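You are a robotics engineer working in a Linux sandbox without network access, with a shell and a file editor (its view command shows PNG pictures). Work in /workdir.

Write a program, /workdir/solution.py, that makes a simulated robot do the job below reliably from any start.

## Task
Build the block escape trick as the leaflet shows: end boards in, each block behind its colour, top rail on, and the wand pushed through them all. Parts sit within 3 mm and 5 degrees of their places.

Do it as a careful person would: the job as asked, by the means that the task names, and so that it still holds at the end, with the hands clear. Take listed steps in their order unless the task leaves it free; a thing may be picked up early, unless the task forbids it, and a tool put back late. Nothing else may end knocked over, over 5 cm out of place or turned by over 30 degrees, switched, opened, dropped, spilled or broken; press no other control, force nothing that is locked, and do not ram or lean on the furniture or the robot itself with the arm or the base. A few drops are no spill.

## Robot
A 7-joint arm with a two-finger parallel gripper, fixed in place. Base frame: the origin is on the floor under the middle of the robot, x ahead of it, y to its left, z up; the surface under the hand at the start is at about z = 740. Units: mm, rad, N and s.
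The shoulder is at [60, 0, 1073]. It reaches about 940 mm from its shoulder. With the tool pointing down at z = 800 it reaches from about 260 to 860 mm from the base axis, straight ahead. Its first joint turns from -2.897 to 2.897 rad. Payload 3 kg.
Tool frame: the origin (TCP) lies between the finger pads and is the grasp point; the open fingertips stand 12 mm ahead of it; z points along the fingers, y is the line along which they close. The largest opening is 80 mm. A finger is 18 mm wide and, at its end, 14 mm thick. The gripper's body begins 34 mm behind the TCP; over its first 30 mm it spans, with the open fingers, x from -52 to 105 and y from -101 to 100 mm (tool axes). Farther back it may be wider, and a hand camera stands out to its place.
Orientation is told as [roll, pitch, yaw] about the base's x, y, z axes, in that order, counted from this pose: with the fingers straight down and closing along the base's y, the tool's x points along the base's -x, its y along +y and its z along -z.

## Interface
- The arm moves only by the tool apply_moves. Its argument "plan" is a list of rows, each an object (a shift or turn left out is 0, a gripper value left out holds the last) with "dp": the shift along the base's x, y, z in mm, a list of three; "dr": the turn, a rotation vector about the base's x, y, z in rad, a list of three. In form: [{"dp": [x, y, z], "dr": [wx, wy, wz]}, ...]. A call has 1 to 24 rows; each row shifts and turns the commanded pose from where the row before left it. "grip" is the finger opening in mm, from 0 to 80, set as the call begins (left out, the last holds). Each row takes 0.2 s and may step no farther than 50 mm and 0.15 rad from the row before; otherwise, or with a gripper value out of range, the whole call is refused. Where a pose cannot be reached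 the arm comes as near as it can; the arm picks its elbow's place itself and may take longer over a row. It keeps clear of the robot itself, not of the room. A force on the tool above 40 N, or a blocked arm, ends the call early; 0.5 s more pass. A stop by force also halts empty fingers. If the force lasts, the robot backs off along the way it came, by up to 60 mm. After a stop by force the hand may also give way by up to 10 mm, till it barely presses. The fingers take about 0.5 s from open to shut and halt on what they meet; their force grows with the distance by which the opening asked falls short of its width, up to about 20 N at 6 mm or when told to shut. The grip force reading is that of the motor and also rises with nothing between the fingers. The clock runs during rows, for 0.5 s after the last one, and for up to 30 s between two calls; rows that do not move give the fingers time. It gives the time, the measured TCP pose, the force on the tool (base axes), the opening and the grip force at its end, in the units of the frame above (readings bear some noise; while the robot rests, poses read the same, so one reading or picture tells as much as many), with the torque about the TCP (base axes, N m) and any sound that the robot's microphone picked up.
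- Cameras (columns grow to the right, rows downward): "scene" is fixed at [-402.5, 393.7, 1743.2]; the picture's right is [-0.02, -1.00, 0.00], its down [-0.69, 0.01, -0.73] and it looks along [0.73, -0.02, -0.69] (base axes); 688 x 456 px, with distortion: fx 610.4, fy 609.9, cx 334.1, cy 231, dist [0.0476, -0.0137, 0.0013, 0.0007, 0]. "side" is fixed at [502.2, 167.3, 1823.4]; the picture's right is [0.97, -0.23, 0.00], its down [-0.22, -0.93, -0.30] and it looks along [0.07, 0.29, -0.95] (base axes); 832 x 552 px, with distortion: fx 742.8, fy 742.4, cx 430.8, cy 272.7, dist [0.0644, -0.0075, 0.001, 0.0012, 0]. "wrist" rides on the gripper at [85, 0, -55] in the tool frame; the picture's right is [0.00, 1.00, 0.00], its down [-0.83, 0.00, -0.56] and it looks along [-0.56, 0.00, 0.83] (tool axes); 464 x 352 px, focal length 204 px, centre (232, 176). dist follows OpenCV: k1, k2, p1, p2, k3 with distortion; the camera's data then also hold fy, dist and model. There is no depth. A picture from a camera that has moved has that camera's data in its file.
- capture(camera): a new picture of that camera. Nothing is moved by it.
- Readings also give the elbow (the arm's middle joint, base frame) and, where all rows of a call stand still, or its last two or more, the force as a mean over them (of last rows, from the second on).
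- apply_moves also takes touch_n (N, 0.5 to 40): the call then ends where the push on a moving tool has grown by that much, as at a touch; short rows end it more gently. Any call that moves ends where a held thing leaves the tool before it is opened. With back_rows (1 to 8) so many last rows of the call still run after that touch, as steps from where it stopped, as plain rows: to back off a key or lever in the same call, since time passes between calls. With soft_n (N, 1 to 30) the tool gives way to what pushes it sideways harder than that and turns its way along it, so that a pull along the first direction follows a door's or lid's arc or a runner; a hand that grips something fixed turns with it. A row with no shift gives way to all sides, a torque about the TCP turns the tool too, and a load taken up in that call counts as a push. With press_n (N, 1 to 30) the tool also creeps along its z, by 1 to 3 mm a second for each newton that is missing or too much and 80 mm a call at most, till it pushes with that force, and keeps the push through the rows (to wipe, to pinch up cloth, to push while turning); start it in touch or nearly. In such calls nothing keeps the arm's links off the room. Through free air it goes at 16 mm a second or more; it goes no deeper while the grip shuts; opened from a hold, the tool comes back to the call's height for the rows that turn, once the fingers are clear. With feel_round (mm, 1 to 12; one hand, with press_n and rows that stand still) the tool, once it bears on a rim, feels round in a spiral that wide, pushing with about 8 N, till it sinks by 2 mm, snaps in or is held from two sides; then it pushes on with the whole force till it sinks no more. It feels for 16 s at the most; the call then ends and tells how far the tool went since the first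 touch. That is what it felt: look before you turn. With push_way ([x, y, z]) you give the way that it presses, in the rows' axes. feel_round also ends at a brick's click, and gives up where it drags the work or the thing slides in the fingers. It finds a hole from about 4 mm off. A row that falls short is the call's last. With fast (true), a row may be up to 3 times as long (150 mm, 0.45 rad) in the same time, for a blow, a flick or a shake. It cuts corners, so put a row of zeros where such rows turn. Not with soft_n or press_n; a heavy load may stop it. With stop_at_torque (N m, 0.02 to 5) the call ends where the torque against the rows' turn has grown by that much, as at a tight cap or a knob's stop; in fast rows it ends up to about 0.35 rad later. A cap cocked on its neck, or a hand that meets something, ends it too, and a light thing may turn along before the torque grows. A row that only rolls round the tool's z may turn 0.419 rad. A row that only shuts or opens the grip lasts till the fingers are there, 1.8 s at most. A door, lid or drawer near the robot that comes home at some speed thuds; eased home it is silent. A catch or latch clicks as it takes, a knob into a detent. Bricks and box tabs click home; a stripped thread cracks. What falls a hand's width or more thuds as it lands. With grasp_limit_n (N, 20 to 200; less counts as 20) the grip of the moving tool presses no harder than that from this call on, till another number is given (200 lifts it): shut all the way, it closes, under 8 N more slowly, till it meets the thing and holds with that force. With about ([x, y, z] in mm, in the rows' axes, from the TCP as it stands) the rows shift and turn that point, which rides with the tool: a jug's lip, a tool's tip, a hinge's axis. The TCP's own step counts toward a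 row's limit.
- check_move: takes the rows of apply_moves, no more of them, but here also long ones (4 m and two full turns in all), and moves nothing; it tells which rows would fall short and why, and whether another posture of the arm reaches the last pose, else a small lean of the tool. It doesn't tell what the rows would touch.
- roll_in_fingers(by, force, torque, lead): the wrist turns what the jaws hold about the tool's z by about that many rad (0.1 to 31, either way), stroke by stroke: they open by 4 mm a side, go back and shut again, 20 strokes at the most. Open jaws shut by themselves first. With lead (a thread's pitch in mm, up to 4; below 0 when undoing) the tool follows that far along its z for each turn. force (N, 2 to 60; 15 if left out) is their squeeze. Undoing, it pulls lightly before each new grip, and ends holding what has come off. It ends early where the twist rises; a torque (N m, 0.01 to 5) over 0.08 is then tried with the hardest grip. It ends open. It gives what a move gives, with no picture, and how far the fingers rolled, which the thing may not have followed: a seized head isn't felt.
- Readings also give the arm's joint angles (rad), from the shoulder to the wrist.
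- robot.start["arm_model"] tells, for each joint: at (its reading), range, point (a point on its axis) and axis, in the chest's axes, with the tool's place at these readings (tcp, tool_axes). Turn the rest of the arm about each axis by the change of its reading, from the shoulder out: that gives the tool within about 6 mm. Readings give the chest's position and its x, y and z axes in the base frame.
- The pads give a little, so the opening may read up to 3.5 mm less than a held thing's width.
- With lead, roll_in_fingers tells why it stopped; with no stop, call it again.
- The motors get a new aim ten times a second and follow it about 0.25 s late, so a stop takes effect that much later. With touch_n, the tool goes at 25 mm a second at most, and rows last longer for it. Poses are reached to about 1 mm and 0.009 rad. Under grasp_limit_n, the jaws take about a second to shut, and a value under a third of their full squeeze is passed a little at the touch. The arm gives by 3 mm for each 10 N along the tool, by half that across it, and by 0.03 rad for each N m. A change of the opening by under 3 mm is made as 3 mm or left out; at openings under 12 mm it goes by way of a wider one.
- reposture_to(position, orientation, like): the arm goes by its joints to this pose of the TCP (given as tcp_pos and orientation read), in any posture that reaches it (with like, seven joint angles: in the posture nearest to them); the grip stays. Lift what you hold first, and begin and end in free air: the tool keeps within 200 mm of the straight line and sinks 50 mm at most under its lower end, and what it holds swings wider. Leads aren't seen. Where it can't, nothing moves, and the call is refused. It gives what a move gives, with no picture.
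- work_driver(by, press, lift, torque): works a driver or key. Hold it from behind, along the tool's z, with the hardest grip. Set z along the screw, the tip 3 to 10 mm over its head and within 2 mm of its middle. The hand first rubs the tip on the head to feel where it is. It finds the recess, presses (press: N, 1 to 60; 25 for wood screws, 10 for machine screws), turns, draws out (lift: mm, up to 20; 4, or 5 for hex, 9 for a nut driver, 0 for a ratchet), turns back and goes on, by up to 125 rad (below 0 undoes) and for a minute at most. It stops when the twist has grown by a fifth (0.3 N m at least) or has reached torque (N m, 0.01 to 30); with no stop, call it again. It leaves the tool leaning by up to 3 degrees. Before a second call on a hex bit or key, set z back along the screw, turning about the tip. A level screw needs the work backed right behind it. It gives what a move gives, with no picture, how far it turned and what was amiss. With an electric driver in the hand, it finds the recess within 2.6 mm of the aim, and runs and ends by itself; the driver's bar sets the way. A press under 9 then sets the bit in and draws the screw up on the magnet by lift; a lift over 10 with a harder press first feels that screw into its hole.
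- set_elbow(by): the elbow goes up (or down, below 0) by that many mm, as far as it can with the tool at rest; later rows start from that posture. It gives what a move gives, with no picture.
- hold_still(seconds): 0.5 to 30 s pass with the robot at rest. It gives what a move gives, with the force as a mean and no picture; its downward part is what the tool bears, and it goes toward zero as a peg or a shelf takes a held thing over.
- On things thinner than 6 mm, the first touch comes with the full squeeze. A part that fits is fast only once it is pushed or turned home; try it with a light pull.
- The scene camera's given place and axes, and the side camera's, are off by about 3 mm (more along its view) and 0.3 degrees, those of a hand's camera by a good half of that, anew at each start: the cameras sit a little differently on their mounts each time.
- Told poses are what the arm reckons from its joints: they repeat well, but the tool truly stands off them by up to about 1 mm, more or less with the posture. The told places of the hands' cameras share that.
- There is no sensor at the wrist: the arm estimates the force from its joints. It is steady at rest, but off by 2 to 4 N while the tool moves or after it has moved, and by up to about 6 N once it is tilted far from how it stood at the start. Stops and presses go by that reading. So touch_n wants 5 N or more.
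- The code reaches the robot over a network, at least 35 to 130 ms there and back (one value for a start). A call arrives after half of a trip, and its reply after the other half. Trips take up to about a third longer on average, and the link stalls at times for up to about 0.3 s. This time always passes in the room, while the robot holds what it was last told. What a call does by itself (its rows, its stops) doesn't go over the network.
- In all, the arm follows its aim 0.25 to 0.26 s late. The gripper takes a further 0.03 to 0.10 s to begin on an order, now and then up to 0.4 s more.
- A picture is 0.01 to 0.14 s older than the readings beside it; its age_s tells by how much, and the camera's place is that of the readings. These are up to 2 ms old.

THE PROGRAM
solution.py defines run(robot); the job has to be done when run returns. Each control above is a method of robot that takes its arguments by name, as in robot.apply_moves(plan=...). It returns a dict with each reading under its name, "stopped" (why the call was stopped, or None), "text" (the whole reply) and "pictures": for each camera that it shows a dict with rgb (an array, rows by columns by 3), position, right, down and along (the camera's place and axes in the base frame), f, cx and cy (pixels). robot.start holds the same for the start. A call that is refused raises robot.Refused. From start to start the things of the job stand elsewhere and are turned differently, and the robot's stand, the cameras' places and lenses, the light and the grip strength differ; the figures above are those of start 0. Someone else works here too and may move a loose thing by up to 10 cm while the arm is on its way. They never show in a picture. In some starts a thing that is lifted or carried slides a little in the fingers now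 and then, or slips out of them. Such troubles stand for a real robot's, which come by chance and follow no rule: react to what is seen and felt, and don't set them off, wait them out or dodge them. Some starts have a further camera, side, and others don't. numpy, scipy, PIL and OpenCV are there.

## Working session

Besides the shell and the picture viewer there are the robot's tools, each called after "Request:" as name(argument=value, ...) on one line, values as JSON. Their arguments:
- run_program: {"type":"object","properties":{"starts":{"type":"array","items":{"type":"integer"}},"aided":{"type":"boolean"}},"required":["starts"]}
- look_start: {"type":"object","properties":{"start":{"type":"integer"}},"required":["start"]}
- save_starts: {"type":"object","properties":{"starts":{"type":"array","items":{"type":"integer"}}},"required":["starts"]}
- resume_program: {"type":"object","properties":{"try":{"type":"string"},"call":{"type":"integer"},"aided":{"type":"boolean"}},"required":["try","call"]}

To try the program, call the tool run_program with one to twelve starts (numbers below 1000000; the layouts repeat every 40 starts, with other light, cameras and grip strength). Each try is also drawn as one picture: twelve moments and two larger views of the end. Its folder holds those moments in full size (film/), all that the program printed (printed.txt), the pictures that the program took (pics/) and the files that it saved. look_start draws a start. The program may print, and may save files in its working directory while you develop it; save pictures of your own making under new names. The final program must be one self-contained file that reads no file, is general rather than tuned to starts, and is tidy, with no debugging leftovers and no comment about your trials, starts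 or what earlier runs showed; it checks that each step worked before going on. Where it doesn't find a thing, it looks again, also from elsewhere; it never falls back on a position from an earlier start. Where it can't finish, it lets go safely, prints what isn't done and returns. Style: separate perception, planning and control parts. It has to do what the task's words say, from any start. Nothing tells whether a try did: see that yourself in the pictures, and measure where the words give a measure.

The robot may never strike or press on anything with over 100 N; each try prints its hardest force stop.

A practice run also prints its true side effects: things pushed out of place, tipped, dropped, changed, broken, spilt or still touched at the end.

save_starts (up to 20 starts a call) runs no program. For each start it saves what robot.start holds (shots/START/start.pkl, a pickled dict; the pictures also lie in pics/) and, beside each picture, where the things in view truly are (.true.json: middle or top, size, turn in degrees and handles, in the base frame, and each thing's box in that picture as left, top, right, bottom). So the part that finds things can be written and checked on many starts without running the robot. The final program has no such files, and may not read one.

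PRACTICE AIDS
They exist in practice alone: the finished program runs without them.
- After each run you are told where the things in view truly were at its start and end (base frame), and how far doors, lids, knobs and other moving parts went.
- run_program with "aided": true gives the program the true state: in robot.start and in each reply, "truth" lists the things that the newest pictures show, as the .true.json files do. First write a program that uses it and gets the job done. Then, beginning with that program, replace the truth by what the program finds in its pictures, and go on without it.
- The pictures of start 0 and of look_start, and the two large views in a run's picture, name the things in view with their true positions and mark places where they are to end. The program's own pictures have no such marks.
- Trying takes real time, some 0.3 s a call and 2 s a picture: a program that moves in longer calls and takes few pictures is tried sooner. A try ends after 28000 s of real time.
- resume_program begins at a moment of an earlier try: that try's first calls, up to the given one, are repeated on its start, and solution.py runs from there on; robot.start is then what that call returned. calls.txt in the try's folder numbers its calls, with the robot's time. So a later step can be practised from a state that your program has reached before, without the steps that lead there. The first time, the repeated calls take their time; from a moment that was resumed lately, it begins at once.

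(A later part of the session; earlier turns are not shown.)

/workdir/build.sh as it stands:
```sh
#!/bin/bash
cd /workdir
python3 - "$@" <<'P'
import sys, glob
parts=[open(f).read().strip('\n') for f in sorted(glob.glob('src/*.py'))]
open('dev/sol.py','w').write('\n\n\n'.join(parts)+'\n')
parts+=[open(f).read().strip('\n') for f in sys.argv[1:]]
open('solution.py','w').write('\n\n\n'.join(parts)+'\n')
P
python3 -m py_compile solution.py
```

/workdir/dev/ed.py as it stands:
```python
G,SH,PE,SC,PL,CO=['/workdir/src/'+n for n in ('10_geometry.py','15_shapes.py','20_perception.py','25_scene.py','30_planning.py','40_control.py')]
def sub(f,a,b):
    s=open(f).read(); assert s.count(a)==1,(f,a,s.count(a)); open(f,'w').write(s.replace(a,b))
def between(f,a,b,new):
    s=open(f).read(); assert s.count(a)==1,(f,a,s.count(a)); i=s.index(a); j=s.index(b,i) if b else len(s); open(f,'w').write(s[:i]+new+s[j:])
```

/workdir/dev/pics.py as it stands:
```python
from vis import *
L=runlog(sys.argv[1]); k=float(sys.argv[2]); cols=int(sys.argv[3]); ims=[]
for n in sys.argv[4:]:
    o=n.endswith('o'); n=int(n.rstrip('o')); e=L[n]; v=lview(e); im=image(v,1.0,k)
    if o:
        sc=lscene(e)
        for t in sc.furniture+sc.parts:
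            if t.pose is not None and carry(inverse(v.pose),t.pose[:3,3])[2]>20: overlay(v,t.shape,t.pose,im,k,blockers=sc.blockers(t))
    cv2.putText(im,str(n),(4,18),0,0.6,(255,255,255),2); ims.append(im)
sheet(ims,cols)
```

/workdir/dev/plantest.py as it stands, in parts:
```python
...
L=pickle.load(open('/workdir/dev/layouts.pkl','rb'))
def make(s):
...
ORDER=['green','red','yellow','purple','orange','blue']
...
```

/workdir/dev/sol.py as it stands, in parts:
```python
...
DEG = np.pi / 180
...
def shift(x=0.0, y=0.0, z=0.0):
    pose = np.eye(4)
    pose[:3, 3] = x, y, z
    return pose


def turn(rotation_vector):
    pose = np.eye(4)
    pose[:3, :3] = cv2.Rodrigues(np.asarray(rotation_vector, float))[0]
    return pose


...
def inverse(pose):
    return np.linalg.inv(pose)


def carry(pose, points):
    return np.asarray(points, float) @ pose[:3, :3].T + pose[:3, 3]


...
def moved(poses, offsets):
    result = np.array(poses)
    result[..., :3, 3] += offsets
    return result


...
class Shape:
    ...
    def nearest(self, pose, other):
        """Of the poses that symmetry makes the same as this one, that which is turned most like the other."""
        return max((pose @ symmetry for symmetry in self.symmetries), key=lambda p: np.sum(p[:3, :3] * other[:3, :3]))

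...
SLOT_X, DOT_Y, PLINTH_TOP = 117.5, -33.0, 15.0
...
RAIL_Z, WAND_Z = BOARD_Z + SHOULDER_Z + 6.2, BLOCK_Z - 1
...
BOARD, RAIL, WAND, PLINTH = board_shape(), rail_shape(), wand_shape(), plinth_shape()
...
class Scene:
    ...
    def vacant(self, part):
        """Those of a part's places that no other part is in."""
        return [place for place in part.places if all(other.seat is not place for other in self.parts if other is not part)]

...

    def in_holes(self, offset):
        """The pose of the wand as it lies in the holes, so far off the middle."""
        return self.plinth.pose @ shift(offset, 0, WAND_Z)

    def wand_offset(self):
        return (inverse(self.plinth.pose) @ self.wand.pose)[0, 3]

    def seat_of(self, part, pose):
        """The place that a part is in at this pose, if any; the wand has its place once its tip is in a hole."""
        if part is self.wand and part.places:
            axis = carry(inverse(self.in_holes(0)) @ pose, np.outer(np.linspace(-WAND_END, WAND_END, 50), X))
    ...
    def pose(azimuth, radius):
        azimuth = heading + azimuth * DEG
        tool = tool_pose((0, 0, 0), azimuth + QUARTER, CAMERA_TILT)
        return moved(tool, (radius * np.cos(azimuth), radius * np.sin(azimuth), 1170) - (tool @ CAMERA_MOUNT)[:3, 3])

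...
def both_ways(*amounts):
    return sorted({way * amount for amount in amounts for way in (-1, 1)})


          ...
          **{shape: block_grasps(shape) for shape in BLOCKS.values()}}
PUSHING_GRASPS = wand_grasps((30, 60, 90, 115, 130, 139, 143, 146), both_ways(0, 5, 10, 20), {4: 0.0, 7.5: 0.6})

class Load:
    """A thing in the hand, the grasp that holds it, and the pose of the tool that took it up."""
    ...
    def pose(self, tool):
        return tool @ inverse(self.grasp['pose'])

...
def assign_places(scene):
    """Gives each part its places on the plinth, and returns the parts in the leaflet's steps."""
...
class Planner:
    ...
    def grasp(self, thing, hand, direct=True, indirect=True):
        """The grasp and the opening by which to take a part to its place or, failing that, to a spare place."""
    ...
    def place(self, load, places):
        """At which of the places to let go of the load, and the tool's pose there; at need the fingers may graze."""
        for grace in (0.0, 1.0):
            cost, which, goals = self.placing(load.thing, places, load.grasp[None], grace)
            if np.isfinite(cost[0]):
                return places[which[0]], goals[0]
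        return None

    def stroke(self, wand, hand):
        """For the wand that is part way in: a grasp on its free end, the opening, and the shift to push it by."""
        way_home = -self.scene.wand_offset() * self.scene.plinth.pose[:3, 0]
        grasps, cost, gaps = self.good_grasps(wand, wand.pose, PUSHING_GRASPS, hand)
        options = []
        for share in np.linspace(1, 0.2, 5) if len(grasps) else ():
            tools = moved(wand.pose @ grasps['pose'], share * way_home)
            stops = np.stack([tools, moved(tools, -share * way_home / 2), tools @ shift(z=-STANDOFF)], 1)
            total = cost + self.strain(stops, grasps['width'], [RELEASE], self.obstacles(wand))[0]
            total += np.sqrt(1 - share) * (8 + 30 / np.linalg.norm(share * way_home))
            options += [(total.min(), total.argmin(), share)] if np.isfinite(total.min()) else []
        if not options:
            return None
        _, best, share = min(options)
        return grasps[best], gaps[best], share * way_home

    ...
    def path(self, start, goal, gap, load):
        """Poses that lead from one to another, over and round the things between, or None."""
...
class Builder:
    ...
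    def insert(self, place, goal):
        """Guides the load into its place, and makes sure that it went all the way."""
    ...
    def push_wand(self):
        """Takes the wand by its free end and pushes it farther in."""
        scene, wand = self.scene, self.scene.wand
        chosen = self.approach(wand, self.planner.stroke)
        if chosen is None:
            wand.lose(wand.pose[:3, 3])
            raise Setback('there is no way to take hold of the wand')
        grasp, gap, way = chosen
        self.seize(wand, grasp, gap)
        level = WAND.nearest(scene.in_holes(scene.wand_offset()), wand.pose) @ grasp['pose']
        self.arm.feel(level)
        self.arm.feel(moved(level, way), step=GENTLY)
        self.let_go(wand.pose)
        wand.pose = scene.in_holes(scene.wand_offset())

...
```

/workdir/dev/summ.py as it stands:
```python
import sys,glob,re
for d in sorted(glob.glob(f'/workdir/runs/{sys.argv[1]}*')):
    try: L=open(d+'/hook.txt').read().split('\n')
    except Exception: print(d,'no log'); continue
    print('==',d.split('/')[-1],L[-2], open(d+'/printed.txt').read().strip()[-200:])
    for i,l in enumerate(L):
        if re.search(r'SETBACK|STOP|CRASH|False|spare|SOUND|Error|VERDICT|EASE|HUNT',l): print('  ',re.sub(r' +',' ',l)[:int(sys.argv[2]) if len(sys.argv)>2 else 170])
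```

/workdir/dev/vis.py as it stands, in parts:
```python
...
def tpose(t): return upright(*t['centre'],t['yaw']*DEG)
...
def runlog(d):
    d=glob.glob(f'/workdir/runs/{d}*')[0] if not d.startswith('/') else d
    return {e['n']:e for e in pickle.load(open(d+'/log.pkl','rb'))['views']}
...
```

Request:
run_program(starts=[112,113,114,116,118,119], aided=true)

```text
start 112: the program ran to its end; ended at 522 s after 288 calls; force stops 0; side effects: none; picture: runs/022_start112/film.png
truly, at the start (base frame, mm): weighted plinth middle [528.0, 317.0, 755.0], turned 138.0 degrees; green block middle [348.0, 583.0, 762.0], turned -58.0 degrees; red block middle [336.0, 492.0, 762.0], turned -47.0 degrees; yellow block middle [309.0, 636.0, 762.0], turned -137.0 degrees; purple block middle [258.0, 598.0, 762.0], turned -53.0 degrees; orange block middle [388.0, 530.0, 762.0], turned 37.0 degrees; blue block middle [297.0, 545.0, 762.0], turned 37.0 degrees; end board middle [378.0, 655.0, 774.0], turned -53.0 degrees; end board middle [426.0, 591.0, 774.0], turned -53.0 degrees; top rail middle [836.0, 284.0, 762.0], turned -45.0 degrees; black wand middle [800.0, 249.0, 762.0], turned -45.0 degrees
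truly, at the end (base frame, mm): weighted plinth middle [528.0, 317.0, 755.0], turned 138.0 degrees; green block middle [596.0, 257.0, 781.0], turned -42.0 degrees; red block middle [569.0, 281.0, 781.0], turned -42.0 degrees; yellow block middle [542.0, 305.0, 781.0], turned 138.0 degrees; purple block middle [515.0, 329.0, 781.0], turned -42.0 degrees; orange block middle [488.0, 352.0, 781.0], turned 138.0 degrees; blue block middle [461.0, 376.0, 781.0], turned -42.0 degrees; end board middle [441.0, 395.0, 786.0], turned -42.0 degrees; end board middle [617.0, 239.0, 787.0], turned -42.0 degrees; top rail middle [529.0, 316.0, 807.0], turned -42.0 degrees; black wand middle [529.0, 316.0, 780.0], turned -42.0 degrees; wand tray middle [820.0, 269.0, 751.0], turned -45.0 degrees; block escape leaflet middle [724.0, 614.0, 873.0], turned -44.0 degrees

start 113: the program ran to its end; ended at 432 s after 249 calls; force stops 0; side effects: none; picture: runs/022_start113/film.png
truly, at the start (base frame, mm): weighted plinth middle [528.0, -63.0, 755.0], turned -99.0 degrees; green block middle [621.0, 373.0, 762.0], turned 14.0 degrees; red block middle [574.0, 287.0, 762.0], turned -78.0 degrees; yellow block middle [623.0, 426.0, 762.0], turned -168.0 degrees; purple block middle [541.0, 417.0, 762.0], turned 102.0 degrees; orange block middle [641.0, 283.0, 762.0], turned 145.0 degrees; blue block middle [567.0, 353.0, 762.0], turned 6.0 degrees; end board middle [692.0, 407.0, 774.0], turned -84.0 degrees; end board middle [701.0, 328.0, 774.0], turned -84.0 degrees; top rail middle [738.0, -211.0, 762.0], turned -90.0 degrees; black wand middle [688.0, -211.0, 762.0], turned -90.0 degrees; block tray middle [632.0, 360.0, 746.0], turned -84.0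 degrees; red t-shirt middle [644.0, 626.0, 790.0], its own corners (two of the hem, then the upper outer ends) [[601.0, 528.0, 746.0], [619.0, 560.0, 745.0], [684.0, 530.0, 774.0], [669.0, 530.0, 748.0]], the middle of its top edge [666.0, 684.0, 823.0], 12% lying open; washing basket middle [650.0, 630.0, 782.0], turned 180.0 degrees
truly, at the end (base frame, mm): weighted plinth middle [529.0, -60.0, 755.0], turned -99.0 degrees; green block middle [543.0, 29.0, 781.0], turned -99.0 degrees; red block middle [538.0, -6.0, 781.0], turned -99.0 degrees; yellow block middle [532.0, -42.0, 781.0], turned 81.0 degrees; purple block middle [526.0, -77.0, 781.0], turned 81.0 degrees; orange block middle [520.0, -113.0, 781.0], turned 81.0 degrees; blue block middle [514.0, -148.0, 781.0], turned -99.0 degrees; end board middle [548.0, 55.0, 786.0], turned -99.0 degrees; end board middle [510.0, -176.0, 786.0], turned -99.0 degrees; top rail middle [529.0, -60.0, 807.0], turned -99.0 degrees; black wand middle [528.0, -61.0, 780.0], turned 81.0 degrees; block tray middle [632.0, 360.0, 746.0], turned -84.0 degrees; block escape leaflet middle [895.0, 130.0, 873.0], turned -90.0 degrees; wand tray middle [716.0, -211.0, 751.0], turned -90.0 degrees

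start 114: the program ran to its end; ended at 414 s after 224 calls; force stops 0; side effects: none; picture: runs/022_start114/film.png
truly, at the start (base frame, mm): weighted plinth middle [518.0, -170.0, 755.0], turned 118.0 degrees; green block middle [640.0, 134.0, 762.0], turned -92.0 degrees; red block middle [579.0, 65.0, 762.0], turned -81.0 degrees; yellow block middle [636.0, 200.0, 762.0], turned -171.0 degrees; purple block middle [572.0, 197.0, 762.0], turned -87.0 degrees; orange block middle [643.0, 68.0, 762.0], turned 3.0 degrees; blue block middle [576.0, 131.0, 762.0], turned 3.0 degrees; end board middle [704.0, 178.0, 774.0], turned -87.0 degrees; end board middle [709.0, 98.0, 774.0], turned -87.0 degrees; top rail middle [741.0, -414.0, 762.0], turned -87.0 degrees; black wand middle [691.0, -416.0, 762.0], turned -87.0 degrees
truly, at the end (base frame, mm): weighted plinth middle [519.0, -171.0, 755.0], turned 118.0 degrees; green block middle [561.0, -252.0, 781.0], turned -62.0 degrees; red block middle [544.0, -220.0, 781.0], turned -62.0 degrees; yellow block middle [527.0, -188.0, 781.0], turned 117.0 degrees; purple block middle [511.0, -156.0, 781.0], turned -62.0 degrees; orange block middle [494.0, -124.0, 781.0], turned -62.0 degrees; blue block middle [477.0, -92.0, 781.0], turned -62.0 degrees; end board middle [464.0, -68.0, 786.0], turned -62.0 degrees; end board middle [573.0, -276.0, 786.0], turned -62.0 degrees; top rail middle [519.0, -172.0, 807.0], turned -62.0 degrees; black wand middle [518.0, -172.0, 780.0], turned -62.0 degrees; block tray middle [642.0, 134.0, 746.0], turned -87.0 degrees; block escape leaflet middle [899.0, -22.0, 873.0], turned -91.0 degrees

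start 116: the program ran to its end; ended at 377 s after 221 calls; force stops 0; side effects: none; picture: runs/022_start116/film.png
truly, at the start (base frame, mm): weighted plinth middle [356.0, 486.0, 755.0], turned -154.0 degrees; green block middle [253.0, 718.0, 762.0], turned 30.0 degrees; red block middle [261.0, 612.0, 762.0], turned -40.0 degrees; yellow block middle [216.0, 752.0, 762.0], turned -130.0 degrees; purple block middle [170.0, 708.0, 762.0], turned -46.0 degrees; orange block middle [307.0, 657.0, 762.0], turned 44.0 degrees; blue block middle [215.0, 660.0, 762.0], turned 44.0 degrees; end board middle [282.0, 780.0, 774.0], turned -46.0 degrees; end board middle [338.0, 722.0, 774.0], turned -46.0 degrees; top rail middle [729.0, 384.0, 762.0], turned -43.0 degrees; black wand middle [695.0, 347.0, 762.0], turned -43.0 degrees
truly, at the end (base frame, mm): weighted plinth middle [358.0, 487.0, 755.0], turned -154.0 degrees; green block middle [439.0, 527.0, 781.0], turned 26.0 degrees; red block middle [407.0, 511.0, 781.0], turned 26.0 degrees; yellow block middle [374.0, 495.0, 781.0], turned -154.0 degrees; purple block middle [342.0, 480.0, 781.0], turned -154.0 degrees; orange block middle [310.0, 464.0, 781.0], turned 26.0 degrees; blue block middle [277.0, 448.0, 781.0], turned 26.0 degrees; end board middle [464.0, 539.0, 786.0], turned 26.0 degrees; end board middle [252.0, 436.0, 786.0], turned 26.0 degrees; top rail middle [357.0, 487.0, 807.0], turned 26.0 degrees; black wand middle [358.0, 487.0, 780.0], turned -154.0 degrees; block escape leaflet middle [601.0, 736.0, 873.0], turned -46.0 degrees; block tray middle [263.0, 706.0, 746.0], turned -46.0 degrees; wand tray middle [714.0, 368.0, 751.0], turned -43.0 degrees

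start 118: the program ran to its end; ended at 429 s after 254 calls; force stops 0; side effects: none; picture: runs/022_start118/film.png
truly, at the start (base frame, mm): weighted plinth middle [447.0, 397.0, 755.0], turned -154.0 degrees; green block middle [325.0, 616.0, 762.0], turned -48.0 degrees; red block middle [330.0, 525.0, 762.0], turned -37.0 degrees; yellow block middle [276.0, 661.0, 762.0], turned -127.0 degrees; purple block middle [233.0, 614.0, 762.0], turned -43.0 degrees; orange block middle [373.0, 572.0, 762.0], turned 47.0 degrees; blue block middle [281.0, 569.0, 762.0], turned 47.0 degrees; end board middle [340.0, 693.0, 774.0], turned -43.0 degrees; end board middle [399.0, 639.0, 774.0], turned -43.0 degrees; top rail middle [800.0, 320.0, 762.0], turned -45.0 degrees; black wand middle [765.0, 284.0, 762.0], turned -45.0 degrees; block tray middle [326.0, 618.0, 746.0], turned -43.0 degrees
truly, at the end (base frame, mm): weighted plinth middle [449.0, 396.0, 755.0], turned -153.0 degrees; green block middle [529.0, 437.0, 781.0], turned -153.0 degrees; red block middle [497.0, 421.0, 781.0], turned 27.0 degrees; yellow block middle [466.0, 405.0, 781.0], turned -153.0 degrees; purple block middle [433.0, 389.0, 781.0], turned -153.0 degrees; orange block middle [402.0, 372.0, 781.0], turned 27.0 degrees; blue block middle [369.0, 356.0, 781.0], turned 27.0 degrees; end board middle [554.0, 450.0, 786.0], turned -153.0 degrees; end board middle [345.0, 343.0, 786.0], turned 27.0 degrees; top rail middle [449.0, 397.0, 807.0], turned 27.0 degrees; black wand middle [448.0, 396.0, 780.0], turned 27.0 degrees; block escape leaflet middle [677.0, 663.0, 873.0], turned -47.0 degrees; wand tray middle [785.0, 304.0, 751.0], turned -45.0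 degrees; block tray middle [326.0, 618.0, 746.0], turned -43.0 degrees

start 119: the program ran to its end; ended at 399 s after 228 calls; force stops 0; side effects: none; picture: runs/022_start119/film.png
truly, at the start (base frame, mm): weighted plinth middle [517.0, -10.0, 755.0], turned 52.0 degrees; green block middle [602.0, 277.0, 762.0], turned -96.0 degrees; red block middle [537.0, 212.0, 762.0], turned -85.0 degrees; yellow block middle [603.0, 343.0, 762.0], turned -175.0 degrees; purple block middle [539.0, 344.0, 762.0], turned -91.0 degrees; orange block middle [601.0, 211.0, 762.0], turned -1.0 degrees; blue block middle [538.0, 278.0, 762.0], turned -1.0 degrees; end board middle [669.0, 317.0, 774.0], turned -91.0 degrees; end board middle [669.0, 237.0, 774.0], turned -91.0 degrees; top rail middle [745.0, -276.0, 762.0], turned -90.0 degrees; black wand middle [695.0, -277.0, 762.0], turned -90.0 degrees
truly, at the end (base frame, mm): weighted plinth middle [517.0, -11.0, 755.0], turned 52.0 degrees; green block middle [461.0, -83.0, 781.0], turned -128.0 degrees; red block middle [484.0, -54.0, 781.0], turned -128.0 degrees; yellow block middle [506.0, -26.0, 781.0], turned -128.0 degrees; purple block middle [527.0, 3.0, 781.0], turned -127.0 degrees; orange block middle [550.0, 32.0, 781.0], turned 53.0 degrees; blue block middle [571.0, 60.0, 781.0], turned 52.0 degrees; end board middle [588.0, 82.0, 786.0], turned -128.0 degrees; end board middle [445.0, -104.0, 786.0], turned -128.0 degrees; top rail middle [517.0, -11.0, 807.0], turned -127.0 degrees; black wand middle [517.0, -10.0, 780.0], turned 52.0 degrees; block tray middle [604.0, 277.0, 746.0], turned -91.0 degrees; block escape leaflet middle [895.0, 30.0, 873.0], turned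 -90.0 degrees; wand tray middle [723.0, -277.0, 751.0], turned -90.0 degrees; red t-shirt middle [644.0, 526.0, 790.0], its own corners (two of the hem, then the upper outer ends) [[601.0, 428.0, 746.0], [619.0, 460.0, 745.0], [684.0, 430.0, 774.0], [669.0, 430.0, 748.0]], the middle of its top edge [666.0, 584.0, 823.0], 12% lying open; washing basket middle [650.0, 530.0, 782.0], turned 180.0 degrees
```

```bash
cd /workdir && python3 dev/summ.py 022 150 | grep -v "SOUND\|SETBACK in move"; grep -h "STAGE" runs/022*/hook.txt | cut -c1-120; grep -A12 "FORCED" runs/022_start113/hook.txt | cut -c1-200
```

```text
== 022_start112 [520s c287 p63] cpu 70 
   [150s c75 p20] STOP stopped in row 6: the held thing left the tool; the commanded pose is now the measured one [] [427.8, 434.1, 864.5] [-0.4, -0.8, 0
   [153s c77 p20] HUNT red block
   [192s c95 p25] INSERT r668 tw183 p1 ro0 spare end [-1. -0.1 0.3] [-0. 0.1 0. ] None [0.2, -0.5, 3.7]
   [218s c109 p27] INSERT r410 tw119 p55 ro0 spare end [ 0. 0.3 -0.4] [-0. 0. -0.2] touch [-0.9, -0.4, 0.1]
   [304s c165 p37] STOP stopped in row 7: the held thing left the tool; the commanded pose is now the measured one [] [439.5, 456.6, 865.1] [0.0, -0.5, -
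   [306s c167 p37] HUNT orange block
   [337s c185 p42] INSERT r420 tw90 p-0 ro0 spare end [ 0.2 0.1 -0. ] [ 0.1 -0. 0.1] touch [0.3, 0.5, 2.1]
   [452s c254 p56] SETBACK in insert : the wand did not go in felt [33.3 0.8 -6.5] [ 0.3 -0.1 0.1] [-1.4, 0.1, -1.1] gap 10.6
   [520s c287 p63] VERDICT n 10 worst 2.1 end board yaw 0 wand [-1.4 0.1 0. ]
== 022_start113 [431s c248 p58] cpu 54 
   [151s c75 p20] STOP stopped in row 9: the held thing left the tool; the commanded pose is now the measured one [] [539.0, 68.2, 865.5] [-0.3, 0.5, 1.1
   [154s c77 p20] HUNT red block
   [221s c122 p30] SETBACK in seize : the blue block could not be gripped felt [ 0.2 -0.1 0.1] [-0.1 0.3 0.1] [-0.1, 0.3, 0.7] gap 45.8
   [228s c125 p31] track blue block False [0. 0. 0.] [0. 0. 0.] q-45/-0.32 err [-85.5 -46.5 -0. ] -14.2 
   [228s c125 p31] SETBACK in approach : the blue block is not where it was 
   [228s c125 p31] HUNT blue block
   [373s c216 p51] SETBACK in insert : the wand did not go in felt [27.7 -0.4 -9.4] [0.1 0.2 0.2] [0.0, -0.5, 0.2] gap 10.8
   [431s c248 p58] VERDICT n 10 worst 1.4 black wand yaw 0 wand [ 1.1 -0.8 0. ]
== 022_start114 [413s c223 p52] cpu 52 
   [322s c179 p42] SETBACK in insert : the wand did not go in felt [30.9 0.1 -5.2] [ 0.3 0.3 -0.1] [0.8, -0.1, -2.9] gap 10.9
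   [326s c181 p42] STOP None ['out of reach, approached as far as the arm can: row 1'] [374.2, 81.7, 834.8] [0.4, 0.0, -2.2] 10.9 [2.133, 0.166, -1.752, 
   [413s c223 p52] VERDICT n 10 worst 1.7 end board yaw 1 wand [-0.4 1.4 0. ]
== 022_start116 [376s c220 p50] cpu 49 
   [310s c183 p42] SETBACK in insert : the wand did not go in felt [32.5 0. -5.5] [-0.2 -0. -0.1] [0.2, -0.4, 1.5] gap 10.8
   [376s c220 p50] VERDICT n 10 worst 1.0 top rail yaw 0 wand [ 0. -0. 0.]
== 022_start118 [428s c253 p54] cpu 51 
   [196s c112 p27] EASE {} [-0.3 0. -1.4] 
   [213s c113 p27] EASE {'feel_round': 2} [-0.7 -3.9 -2.6] 
   [323s c186 p42] SETBACK in insert : the wand did not go in felt [32.6 0.7 -5.1] [0.2 0.1 0.2] [-1.1, 0.0, -0.4] gap 10.6
   [328s c188 p42] STOP None ['out of reach, approached as far as the arm can: row 1'] [214.0, 265.7, 835.5] [-0.3, -0.3, -0.7] 10.6 [1.358, -0.101, -0.3
   [372s c220 p49] SETBACK in seize : the wand could not be gripped felt [ 0.5 0.2 -0.1] [ 0.3 -0. -0.1] [-0.8, -0.5, 0.0] gap 25.9
   [383s c227 p50] STOP stopped in row 13: the held thing left the tool; the commanded pose is now the measured one [] [226.2, 283.9, 784.9] [-0.2, -0.2,
   [428s c253 p54] VERDICT n 10 worst 1.3 yellow block yaw 0 wand [ 0.9 -0.5 0. ]
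== 022_start119 [397s c227 p54] cpu 52 
   [54s c22 p10] locate blue block False 
   [54s c22 p10] HUNT blue block
   [98s c44 p16] track end board False [ 0. 0. -0.] [-0. 0. -0.] q13/0.13 err [0.2 1.5 0.3] 0.4 SEAT [0. 0. 0.] [ 0. -0. -0.]
   [331s c193 p47] SETBACK in insert : the wand did not go in felt [31.5 0.3 -8.3] [ 0.3 -0. -0.2] [1.8, 4.6, -0.8] gap 10.6
   [335s c195 p47] STOP None ['out of reach, approached as far as the arm can: row 1'] [707.1, 253.3, 834.7] [0.9, 2.8, -1.2] 10.6 [2.855, -1.271, -1.962
   [397s c227 p54] VERDICT n 10 worst 1.4 blue block yaw 1 wand [0.8 0.6 0. ]
[465s c265 p59]    STAGE stayed err [-0.1 -0.7  0.3] 0.3 [-0.9, 1.0, -0.6]
[386s c227 p54]    STAGE stayed err [-0.3 -2.3  0.3] -0.3 [-0.5, 0.8, 0.6]
[335s c189 p45]    STAGE stayed err [-1.8  1.4  0.4] -0.2 [0.2, 1.3, -2.2]
[320s c191 p45]    STAGE stayed err [-2.3 -1.2  0.5] -0.2 [0.3, -0.9, 1.8]
[338s c198 p45]    STAGE stayed err [-1.5 -0.8 -0.8] -0.1 [-0.4, -0.6, -1.2]
[345s c205 p50]    STAGE stayed err [0.4 0.2 0.3] 0.3 [1.9, 2.8, 1.5]
[365s c208 p50] FORCED MISS 0
[372s c215 p51]      touch [27.7 -0.4 -9.4] [0.1 0.2 0.2] [0.0, -0.5, 0.2]
[373s c216 p51] SETBACK in insert : the wand did not go in felt [27.7 -0.4 -9.4] [0.1 0.2 0.2] [0.0, -0.5, 0.2] gap 10.8
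[376s c219 p52]   held wand True [-0.3 -0.2 -0.1] [-0.1 -0.4  0. ] q32/0.27 err [ 0.2 -0.7 -0.3] -0.3 tilt6
[376s c219 p52]   plinth True [ 0. -0. -0.] [0. 0. 0.] q-0.10 err [-0.3 -2.3  0.3] -0.3
[386s c227 p54]    STAGE stayed err [-0.3 -2.3  0.3] -0.3 [-0.5, 0.8, 0.6]
[399s c230 p54] INSERT r494 tw107 p-18 ro-0 mouth [0.6 0.2 0.3] [-0.2 -0.2  0. ] -> [ 0.1  0.1 -0.4] [ 0.2 -0.  -0.2] n3 end [-0.5 -0.2  0.3] [-0.2  0.3  0. ] None [0.2, -0.6, -0.3]
[402s c233 p55]   plinth True [-1.1 -0.2  0.1] [-0. -0.  0.] q0.22 err [-0.3 -1.2  0.4] -0.3
[402s c233 p55]   track wand True [ 0.9 -0.2 -0.2] [ 0.   0.1 -0.1] q42/0.44 err [ 0.3 -0.3  0.1] -0.4 OFFSET 93.4
[404s c235 p56]   plinth True [-0.1  0.4 -0.3] [ 0. -0. -0.] q0.15 err [ 0.1 -1.1  0.1] -0.3
[404s c235 p56]   track wand True [-0.1 -0.2 -0. ] [-0.  0.  0.] q32/0.34 err [ 0.6 -0.1 -0.1] -0.3 OFFSET 93.3
[409s c238 p56] SEIZE wand w12 gap26 at [147.3   0.    7.4] r523 tw116 p-10 ro-0 read 10.8 off [0.1 0.  0.7] [ 0.  -0.3  0. ]
[422s c243 p56] PUSHED to 0.4 felt [0.5 0.3 0.8] [-0.  -0.3 -0.1] [1.6, -0.3, 1.7] gap 10.8
```

```bash
cd /workdir && tail -26 runs/022_start118/hook.txt | cut -c1-215; echo; grep "end board\|INSERT" runs/022_start112/hook.txt | cut -c1-200 | sed -n '3,40p' | grep -v "^.*INSERT.*spare" | head -32
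```

```text
[360s c211 p48]      touch [126.4  -0.5   0.3] [ 0.2 -0.1 -0.1] [0.2, 0.0, -0.2]
[363s c213 p48] PUSHED to 164.0 felt [126.4  -0.5   0.3] [ 0.2 -0.1 -0.1] [0.2, 0.0, -0.2] gap 0.0
[364s c215 p49]   plinth True [-0.8 -0.3  0.7] [-0. -0. -0.] q0.33 err [-2.4 -0.8  0.6] -0.0
[364s c215 p49]   track wand True [ 1.5  0.3 -0.5] [-0.   0.1  0.6] q68/0.51 err [-6.8 -2.   3. ] -1.5 tilt4 OFFSET 165.5
[372s c220 p49] SETBACK in seize : the wand could not be gripped felt [ 0.5  0.2 -0.1] [ 0.3 -0.  -0.1] [-0.8, -0.5, 0.0] gap 25.9
[374s c222 p50]   plinth True [-0.4  0.1  0. ] [-0. -0. -0.] q0.44 err [-2.  -0.6  0.7] -0.0
[374s c222 p50]   track wand True [-2.5  1.6 -0.5] [-0.   0.1  0.4] q68/0.52 err [-3.4 -1.1  2.6] -1.0 tilt4 OFFSET 162.9
[379s c225 p50] SEIZE wand w12 gap26 at [115.   -0.7   3.9] r301 tw-34 p-0 ro-10 read 9.6 off [ 0.4  0.  -0.4] [-0.   0.2 -0. ]
[383s c227 p50]    STOP stopped in row 13: the held thing left the tool; the commanded pose is now the measured one [] [226.2, 283.9, 784.9] [-0.2, -0.2, 1.4] 0.0 [1.002, 0.173, -0.005, 2.822, -0.576, 0.281, 1.093]
[383s c227 p50]      touch [67.1 -0.  -0.3] [0.1 0.  0.1] [-0.2, -0.2, 1.4]
[386s c229 p50] PUSHED to 131.9 felt [67.1 -0.  -0.3] [0.1 0.  0.1] [-0.2, -0.2, 1.4] gap 0.0
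[387s c231 p51]   plinth True [-0.3 -0.3  0.1] [ 0. -0. -0.] q0.43 err [-1.9 -0.3  0.7] -0.1
[387s c231 p51]   track wand True [ 4.6  0.7 -1. ] [-0.   0.1 -0.4] q58/0.50 err [-1.2 -0.7  0.8] -0.4 OFFSET 136.5
[392s c234 p51] SEIZE wand w12 gap26 at [146.   -0.7   3.9] r300 tw-37 p-0 ro-10 read 10.6 off [0.3 0.  0. ] [0.  0.1 0. ]
[403s c237 p51]      touch [ 4.1  0.  -1.4] [ 0.2 -0.1  0.1] [-0.1, -1.0, 2.3]
[406s c239 p51] PUSHED to 31.1 felt [ 4.1  0.  -1.4] [ 0.2 -0.1  0.1] [-0.1, -1.0, 2.3] gap 10.6
[407s c241 p52]   plinth True [-0.7  0.2 -0.3] [ 0. -0. -0.] q0.43 err [-1.2 -0.1  0.5] -0.1
[407s c241 p52]   track wand True [-0.6  0.1 -0.4] [0.  0.1 0. ] q29/0.48 err [-0.4  0.   0. ] -0.0 OFFSET 30.5
[412s c244 p52] SEIZE wand w12 gap26 at [146.   -0.7   7.5] r391 tw-27 p0 ro-5 read 10.8 off [-0.  -0.   1.9] [0.  0.2 0. ]
[419s c248 p52] PUSHED to 0.4 felt [0.3 0.2 1.6] [-0.1  0.2 -0.1] [-0.1, 0.1, -0.2] gap 10.8
[419s c248 p52] INSPECT
[428s c253 p54]   plinth True [-0.8  0.6 -0.2] [-0.  -0.   0.1] q0.39 err [-0.3 -0.2  0.2] 0.0
[428s c253 p54]   track top rail True [-0.8 -1.4 -0.6] [ 0.2  0.  -0.1] q134/0.46 err [-0.2 -0.  -0.5] 0.1 SEAT [-0.5 -1.  -0.4] [0.2 0.1 0.1]
[428s c253 p54]   track wand True [ 0.7 -0.5 -0.4] [-0.  0. -0.] q40/0.56 err [-0.4 -0.2 -0.2] -0.0 OFFSET 1.0
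[428s c253 p54] VERDICT n 10 worst 1.3 yellow block yaw 0 wand [ 0.9 -0.5  0. ]
[428s c253 p54] cpu 51

[72s c24 p11]   track end board True [ 0.1 -0.1 -0.1] [-0.  -0.1  0.4] q34/0.42 err [ 1.2 -0.5 -0.2] -0.2 
[77s c27 p11] SEIZE end board w12 gap26 at [0. 0. 9.] r728 tw-27 p0 ro0 read 11.8 off [-0.   0.   0.1] [0.  0.1 0. ]
[82s c31 p12]   held end board True [-0.2  0.3  0.7] [ 1.4 -0.2  0. ] q24/0.47 err [-0.2 -1.  -0.6] 0.0
[88s c34 p12] INSERT r548 tw2 p-1 ro-0 mouth [ 0.2 -0.2 -0.4] [ 0.2  0.  -0.3] -> [ 0.2 -0.2 -0.4] [ 0.2  0.  -0.3] n0 end [0.3 0.  0.5] [0.2 0.1 0.3] touch [0.4, -0.2, 1.7]
[90s c37 p13]   track end board True [-0.1 -0.1 -0.1] [-0.   0.1  0.3] q33/0.48 err [-0.4 -0.6  0.3] -0.4 SEAT [-0.1 -0.1 -0.1] [-0.   0.1  0.3]
[93s c39 p14]   track end board True [ 0.1 -0.1 -0.3] [-0.   0.1  0.1] q31/0.39 err [ 0.8 -1.2 -0.1] -0.8 
[98s c42 p14] SEIZE end board w12 gap26 at [0. 0. 9.] r695 tw-22 p-0 ro0 read 11.8 off [0.1 0.  0.2] [ 0.  -0.4  0. ]
[104s c46 p15]   held end board True [-0.3  0.1  0.5] [ 0.6 -0.1 -0. ] q21/0.38 err [ 0.3 -1.5 -0.3] -0.1
[110s c49 p15] INSERT r604 tw25 p-1 ro-0 mouth [-0.1  0.4  0.4] [ 0.1 -0.4  0.4] -> [-0.1  0.4  0.4] [ 0.1 -0.4  0.4] n0 end [-0.1 -0.   0.8] [-0.3 -0.  -0.4] touch [-0.4, -0.2, 1.3]
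[113s c52 p16]   track end board True [-0.4 -0.2 -0. ] [-0.   0.  -0.9] q33/0.47 err [ 0.1 -1.3 -0.1] -0.7 SEAT [-0.4 -0.2 -0. ] [-0.   0.  -0.9]
[134s c64 p18] INSERT r569 tw16 p-0 ro-0 mouth [-0.2  0.2 -0.4] [-0.1  0.2 -0.2] -> [-0.2  0.2 -0.4] [-0.1  0.2 -0.2] n0 end [ 0.2 -0.2 -0.3] [0.3 0.  0.2] None [-0.6, -1.0, 5.0]
[240s c124 p29] INSERT r581 tw109 p-0 ro-0 mouth [ 0.  -0.8  0.3] [ 0.2 -0.   0.1] -> [-0.1  0.3  0.4] [ 0.1 -0.   0.1] n1 end [ 0.2  0.2 -0.1] [-0.2  0.1 -0.2] None [-1.0, -1.3, 4.0]
[265s c139 p32] INSERT r594 tw113 p-0 ro-0 mouth [-0.1 -0.  -0.2] [ 0.2 -0.3 -0.3] -> [-0.1 -0.  -0.2] [ 0.2 -0.3 -0.3] n0 end [ 0.6 -0.  -0.3] [-0.2 -0.1  0.1] touch [0.4, -1.6, 1.8]
[288s c154 p35] INSERT r550 tw95 p-1 ro-0 mouth [ 0.3 -0.2 -0.3] [-0.1 -0.   0.1] -> [ 0.3 -0.2 -0.3] [-0.1 -0.   0.1] n0 end [-0.3 -0.1 -0.5] [ 0.1 -0.1 -0.2] touch [-0.5, -1.2, -1.2]
[361s c199 p44] INSERT r554 tw-81 p-0 ro-0 mouth [0.5 0.2 0. ] [ 0.1 -0.1  0. ] -> [0.5 0.2 0. ] [ 0.1 -0.1  0. ] n0 end [-0.3  0.1  0.3] [ 0.1 -0.  -0. ] touch [0.2, -1.0, 1.3]
[387s c215 p47] INSERT r561 tw102 p-1 ro0 mouth [-0.2  0.4  0.5] [-0.2  0.2 -0.1] -> [-0.2  0.4  0.5] [-0.2  0.2 -0.1] n0 end [ 0.5 -0.1 -0.1] [0.2 0.2 0.1] touch [-0.6, -0.4, 1.4]
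[399s c222 p50]   track end board True [0.6 0.1 0.5] [-0.  -0.   0.1] q43/0.29 err [-0.5 -0.4  0.2] -0.2 SEAT [0.5 0.  0.4] [-0.   0.   0.4]
[399s c222 p50]   track end board True [-0.1  0.3  0.2] [-0.1  0.1  0.3] q38/0.22 err [-0.1 -1.1 -0.1] -0.3 SEAT [-0.4  0.1  0.1] [-0.1  0.1 -0.7]
[421s c234 p52] INSERT r555 tw-81 p-10 ro-0 mouth [ 0.1 -0.2 -0.1] [-0.  -0.   0.2] -> [ 0.1 -0.2 -0.1] [-0.  -0.   0.2] n0 end [ 0.1 -0.3  0.3] [-0.   0.  -0.2] touch [0.1, -0.4, 1.1]
[473s c267 p59] INSERT r549 tw-89 p-10 ro-10 mouth [-0.6 -0.4  0.5] [-0.3 -0.  -0.2] -> [0.1 0.1 0.2] [-0.1  0.5  0.1] n3 end [-0.4  0.2 -0.1] [ 0.  -0.4 -0.2] None [0.2, 0.0, -0.5]
[520s c287 p63] VERDICT n 10 worst 2.1 end board yaw 0 wand [-1.4  0.1  0. ]
```

```bash
cd /workdir && tail -36 runs/022_start118/hook.txt | head -11| cut -c1-235; python3 dev/pics.py 022_start118 1.05 4 45 46o 47o 48o 49o 50o 51o 52o 2>&1 | tail -3; cd dev; python3 pics.py 022_start118 1.05 4 45 46o 47o 48o 49o 50o 51o 52o
```

```text
[329s c190 p43]   plinth True [0. 0. 0.] [0. 0. 0.] q-0.01 err [-1.5 -0.8 -0.8] -0.1
[338s c198 p45]    STAGE stayed err [-1.5 -0.8 -0.8] -0.1 [-0.4, -0.6, -1.2]
[344s c199 p45] INSERT r409 tw-24 p-9 ro-10 mouth [ 0.1 -0.5 -0.6] [-0.1 -0.3 -0.2] -> [0.4 0.5 0.3] [ 0.  -0.4 -0. ] n3 end [-0.2 -0.1 -0.2] [0.  0.4 0.1] None [-0.4, -0.8, -0.3]
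[346s c202 p46]   plinth True [-0.7 -0.5  0.7] [ 0.  -0.   0.1] q0.36 err [-1.1 -0.  -0.1] -0.0
[346s c202 p46]   track wand True [-0.   0.3 -0.1] [-0.   0.   0.2] q42/0.60 err [-1.9 -0.2  3.5] 0.2 tilt7 OFFSET 182.8
[349s c204 p47]   plinth True [ 0.1 -0.1  0.1] [ 0. -0. -0.] q0.26 err [-1.2  0.  -0. ] -0.0
[349s c204 p47]   track wand True [ 0.1  0.1 -0.5] [ 0.   0.1 -0.4] q74/0.52 err [-2.1 -0.3  3.1] -0.2 tilt7 OFFSET 182.9
[351s c206 p48]   plinth True [-0.   0.5  0. ] [-0. -0.  0.] q0.36 err [-1.  -0.4 -0. ] -0.0
[351s c206 p48]   track wand True [ 2.7 -0.9 -0.4] [ 0.   0.1 -0.4] q77/0.54 err [-4.7 -1.1  2.7] -0.6 tilt7 OFFSET 185.6
[356s c209 p48] SEIZE wand w12 gap26 at [139.   -1.4   3.8] r268 tw-42 p-0 ro-20 read 9.8 off [-0.5 -0.  -0. ] [ 0.  0. -0.]
[360s c211 p48]      touch [126.4  -0.5   0.3] [ 0.2 -0.1 -0.1] [0.2, 0.0, -0.2]
```

View /workdir/v/m.png

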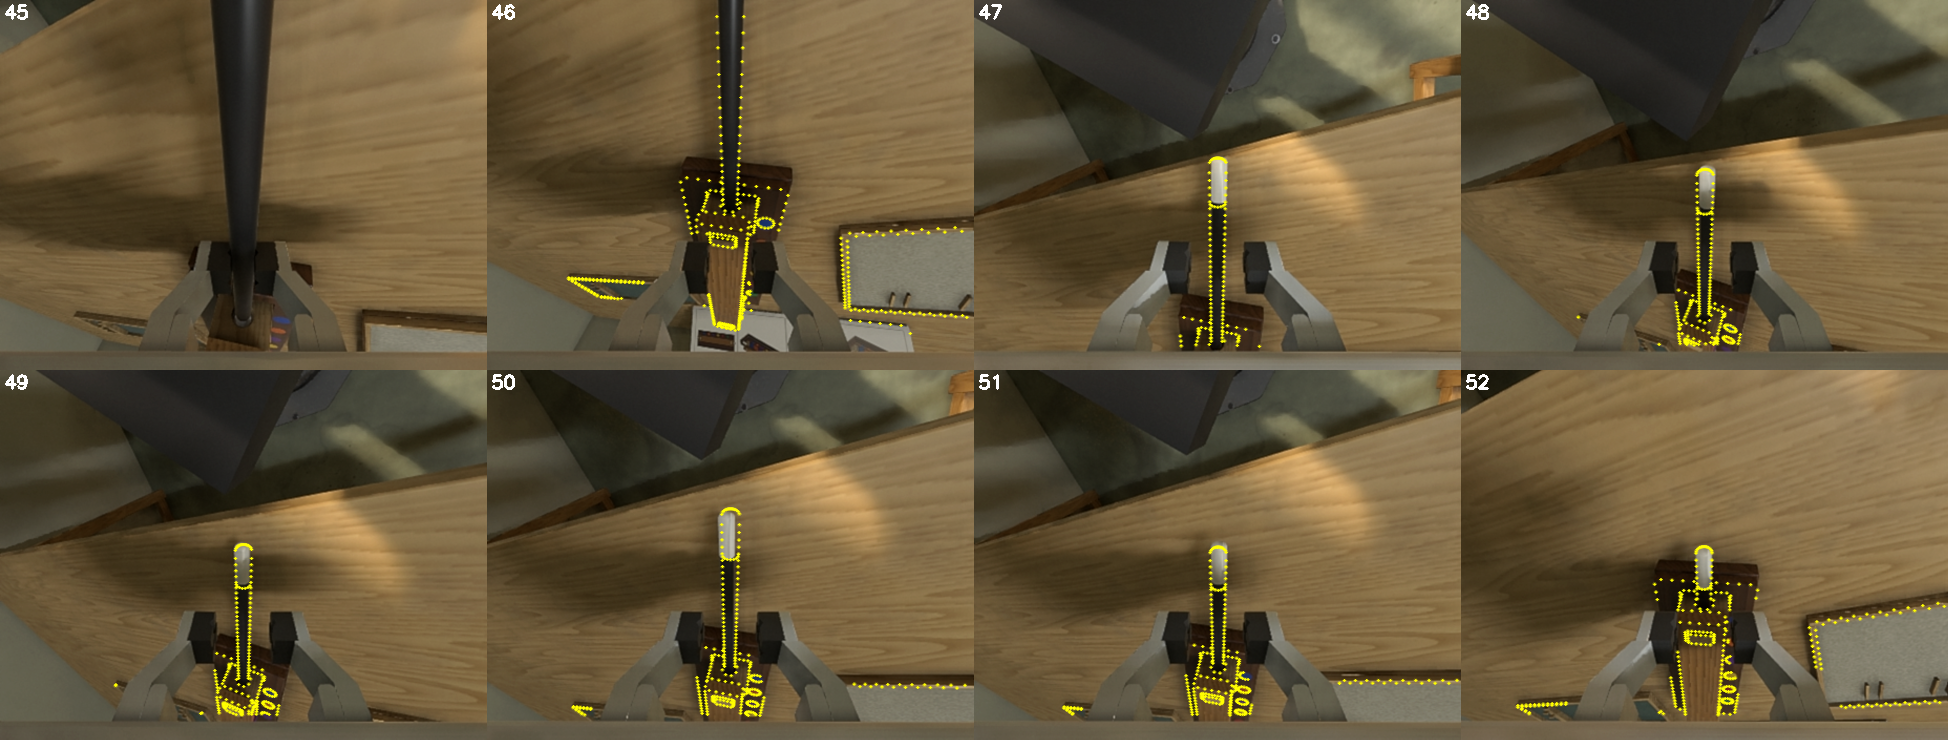

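```bash
cd /workdir/dev && cat > t53.py <<'P'
from vis import *
R=set()
for run in sorted(glob.glob('/workdir/runs/01[5-9]*')+glob.glob('/workdir/runs/02*')):
    try: L=runlog(run)
    except Exception: continue
    for n,e in L.items():
        if not e['poses'][-1][2] or e['load']: continue
        T={t['name']:t for t in e['truth']}
        if 'black wand' in T and 'weighted plinth' in T:
            p=carry(inverse(tpose(T['weighted plinth'])),T['black wand']['centre'])
            if abs(p[0])>100: R.add((round(abs(p[0])),p[2],T['black wand'].get('tilt'),run[-7:],max(t['centre'][2] for k,t in T.items() if k.endswith('block'))))
for r in sorted(R): print(r)
P
python3 t53.py; cat t46.py; grep -h "INSERT" -A3 ../runs/02*/hook.txt ../runs/019*/hook.txt | grep -o "OFFSET.*" | awk '{printf "%d ", $2}'
```

```text
(111, np.float64(25.0), 0, 'start91', 781.0)
(122, np.float64(25.0), 0, 'start83', 781.0)
(122, np.float64(25.000000000000114), 1, 'tart119', 781.0)
(123, np.float64(25.0), 23, 'start88', 781.0)
(128, np.float64(25.0), 23, 'tart108', 781.0)
(129, np.float64(25.0), 23, 'tart108', 781.0)
(130, np.float64(25.0), 23, 'tart115', 781.0)
(137, np.float64(24.0), 1, 'tart118', 781.0)
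(141, np.float64(24.0), 67, 'tart102', 781.0)
(143, np.float64(24.0), 67, 'tart102', 784.0)
(146, np.float64(24.000000000000114), 23, 'tart103', 781.0)
(150, np.float64(24.0), 1, 'tart106', 781.0)
(150, np.float64(24.0), 2, 'tart112', 781.0)
(150, np.float64(24.0), 23, 'tart102', 781.0)
(151, np.float64(24.0), 1, 'tart106', 781.0)
(151, np.float64(24.0), 1, 'tart109', 781.0)
(151, np.float64(24.000000000000114), 1, 'start80', 781.0)
(152, np.float64(24.0), 1, 'tart114', 781.0)
(152, np.float64(24.0), 23, 'tart116', 781.0)
(153, np.float64(24.0), 31, 'start94', 781.0)
(154, np.float64(24.0), 23, 'start97', 781.0)
(160, np.float64(24.0), 23, 'tart115', 781.0)
(160, np.float64(24.0), 45, 'start94', 781.0)
(161, np.float64(22.0), 4, 'tart118', 786.0)
(161, np.float64(24.0), 23, 'tart108', 781.0)
(161, np.float64(24.0), 24, 'tart108', 781.0)
(179, np.float64(21.0), 67, 'tart102', 782.0)
(179, np.float64(22.0), 23, 'tart115', 782.0)
(182, np.float64(21.0), 7, 'tart118', 782.0)
(182, np.float64(21.0), 45, 'start94', 782.0)
(182, np.float64(21.000000000000114), 23, 'tart103', 782.0)
(184, np.float64(20.0), 23, 'tart108', 784.0)
(185, np.float64(20.0), 29, 'tart108', 783.0)
(193, np.float64(50.0), 73, 'start95', 781.0)
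(209, np.float64(46.0), 68, 'start95', 781.0)
(271, np.float64(6.0), 67, 'tart102', 781.0)
from plantest import *
for s in map(int,sys.argv[1:]) if len(sys.argv)>1 else range(40):
    sc,pl,hand=make(s); sc.dots=ORDER; steps=assign_places(sc)
    for p in sc.parts[:-1]:
        p.seat=sc.vacant(p)[0]; p.pose=p.seat.pose
    t=sc.wand; t0=time.process_time(); g=pl.grasp(t,hand)
    grasp,gap=g; load=Load(t,grasp); pp=pl.place(load,t.places); G=grasp['pose']; far=carry(inverse(G),-np.sign(G[0,0])*147*X)
    if pp is None: print(s,'SPARE'); continue
    place,goal=pp
    print(s,'far %.0f slope %.2f'%(far[0],(far[2]+55)/(85-far[0])),'BLIND' if goal[:3,0]@place.back<0 else '','pick',desc(t.pose@G),'place',desc(goal),'%.0f'%place.local[0,3],'t%.1f'%(time.process_time()-t0),flush=True)
80 -139 168 93 -94 92 -153 150 -176 152 92 -94 138 93 141 145 182 122 -93 90 -146 92 92 92 -161 90 -91 
```

```bash
cd /workdir && python3 - <<'P'
import sys; sys.path.insert(0,'dev')
from ed import *
between(SC,"    def in_holes(self, offset):","    def wand_offset(",'''    def in_holes(self, offset):
        """The pose of the wand as it lies in the holes, so far off the middle; an end that stands far out droops."""
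        mouth = np.sign(offset) * (SLOT_X + 6)
        droop = np.sign(offset) * np.interp(abs(offset), (123, 135, 158, 178), (0, 1, 1, 4)) * DEG
        return self.plinth.pose @ shift(mouth, 0, WAND_Z) @ turn(Y * droop) @ shift(offset - mouth)

    def levelled_wand(self):
        return WAND.nearest(self.in_holes(0) @ shift(self.wand_offset()), self.wand.pose)

''')
sub(CO,"level = WAND.nearest(scene.in_holes(scene.wand_offset()), wand.pose) @ grasp['pose']","level = scene.levelled_wand() @ grasp['pose']")
sub(PL,"tools = moved(wand.pose @ grasps['pose'], share * way_home)","tools = moved(self.scene.levelled_wand() @ grasps['pose'], share * way_home)")
sub(PL,"both_ways(0, 5, 10, 20), {4: 0.0, 7.5: 0.6})","both_ways(0, 5, 10, 20), {1: 0.0, 4: 0.2, 7.5: 0.8})")
P
./build.sh dev/hook.py; grep -n "call\b" runs/022_start118/calls.txt | head -2; sed -n '195,204p' runs/022_start118/calls.txt; cat dev/plantest.py | head -40
```

```text
195 334.3 s apply_moves
196 334.6 s capture
197 338.2 s apply_moves
198 338.2 s capture
199 343.6 s apply_moves
200 344.9 s apply_moves
201 346.3 s apply_moves
202 346.4 s capture
203 349.2 s apply_moves
204 349.3 s capture
from vis import *
import time
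L=pickle.load(open('/workdir/dev/layouts.pkl','rb'))
def make(s):
    T,st=L[s]; sc=Scene()
    m={'weighted plinth':sc.plinth,'block tray':sc.block_tray,'wand tray':sc.wand_tray,'washing basket':sc.basket,'block escape leaflet':sc.leaflet,'end board0':sc.boards[0],'end board1':sc.boards[1],'top rail':sc.rail,'black wand':sc.wand,**{c+' block':t for c,t in sc.blocks.items()}}
    for n,t in m.items():
        if n in T: t.pose=T[n].copy()
    home=tool_pose(st['tcp_pos'],*st['orientation'][::-1])
    chest=frame(*st['chest axes'],st['chest position'])
    sc.leaflet.pose[2,3]=TABLE
    sc.bare_table=lambda places,radius: np.ones(len(places),bool)
    return sc,Planner(sc,Reach(st['arm_model'],chest,home)),home
def desc(T):
    p=polar(T); return 'r%.0f tw%.0f p%.0f ro%.0f'%(p[0],p[3]/DEG,p[4]/DEG,p[5]/DEG)
ORDER=['green','red','yellow','purple','orange','blue']
def sim(s,setup=None):
    sc,pl,hand=make(s); out=[]
    sc.dots=ORDER
    steps=assign_places(sc)
    if setup: setup(sc)
    def move(t,hand,direct=True):
        t0=time.process_time()
        g=pl.grasp(t,hand,direct)
        if g is None: return None
        grasp,gap=g; tool=t.pose@grasp['pose']
        p1=pl.path(hand,tool@shift(z=-STANDOFF),gap,None)
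        load=Load(t,grasp)
        pp=pl.place(load,t.places) if direct else None; spare=pp is None
        if spare: pp=pl.place(load,[pl.spare_place(t,grasp[None],0)[0]])
        place,goal=pp
        p2=pl.path(moved(tool,45*Z),moved(goal,place.back*place.hover),grasp['width'],load)
        t.pose=place.pose; t.seat=None if spare else place
        out.append(f"  {t.name:13s} {'SPARE' if spare else ''} w{grasp['width']:.0f} gap{gap:.0f} at{grasp['pose'][:3,3].round()} pick {desc(tool)} place {desc(goal)} {place.local[0,3]:.0f} paths {None if p1 is None else len(p1)} {None if p2 is None else len(p2)} t={time.process_time()-t0:.1f}")
        return goal@shift(z=-STANDOFF)
    for step in steps:
        step=[t for t in step if t.seat is None]
        while step:
            t=step[0] if len(step)==1 else next((t for t in step if pl.grasp(t,hand,indirect=False)),step[0])
            step.remove(t)
```

```bash
cd /workdir/dev && cat > t54.py <<'P'
from plantest import *
import collections
out=collections.Counter(); T=[]
for s in range(0,40,2):
    sc,pl,hand=make(s); sc.dots=ORDER; steps=assign_places(sc)
    for p in sc.parts[:-1]:
        p.seat=sc.vacant(p)[0]; p.pose=p.seat.pose
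    t=sc.wand; g=pl.grasp(t,hand); pp=pl.place(Load(t,g[0]),t.places)
    if pp is None: print(s,'spare'); continue
    off=pp[0].local[0,3]; t.seat=pp[0]; seq=[round(off)]; hand=pp[1]@shift(z=-70)
    while abs(off)>1 and len(seq)<6:
        t.pose=WAND.nearest(sc.in_holes(off),pp[1]@inverse(g[0]['pose'])); t0=time.process_time(); r=pl.stroke(t,hand); T.append(time.process_time()-t0)
        if r is None: seq.append(None); break
        off+=r[2]@sc.plinth.pose[:3,0]; G=r[0]['pose']; seq.append((round(off),round(abs(G[0,3])),round(np.hypot(*G[1:3,3]))))
    print(s,seq)
print(np.mean(T),max(T))
P
python3 t54.py
```

```text
0 [153, (31, 143, 1), (0, 146, 8)]
2 [93, (0, 147, 4)]
4 [-153, (-31, 143, 1), (0, 147, 7)]
6 [93, (0, 147, 4)]
8 [153, (31, 143, 1), (0, 147, 7)]
10 [93, (0, 147, 4)]
12 [153, (0, 146, 8)]
14 [-183, (-110, 60, 1), (-22, 146, 1), (0, 147, 7)]
16 [153, (31, 143, 1), (0, 147, 7)]
18 [93, (0, 147, 4)]
20 [-93, (0, 146, 8)]
22 [-153, (0, 147, 4)]
24 [93, (0, 147, 4)]
26 [153, (31, 143, 1), (0, 146, 8)]
28 [-183, (-110, 60, 1), (-22, 146, 1), (0, 147, 7)]
30 [93, (0, 147, 4)]
32 [153, (0, 146, 8)]
34 [153, (31, 143, 1), (0, 147, 7)]
36 [93, (0, 146, 8)]
38 [183, (73, 130, 1), (0, 146, 8)]
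0.4951859697741935 0.6209325560000014
```

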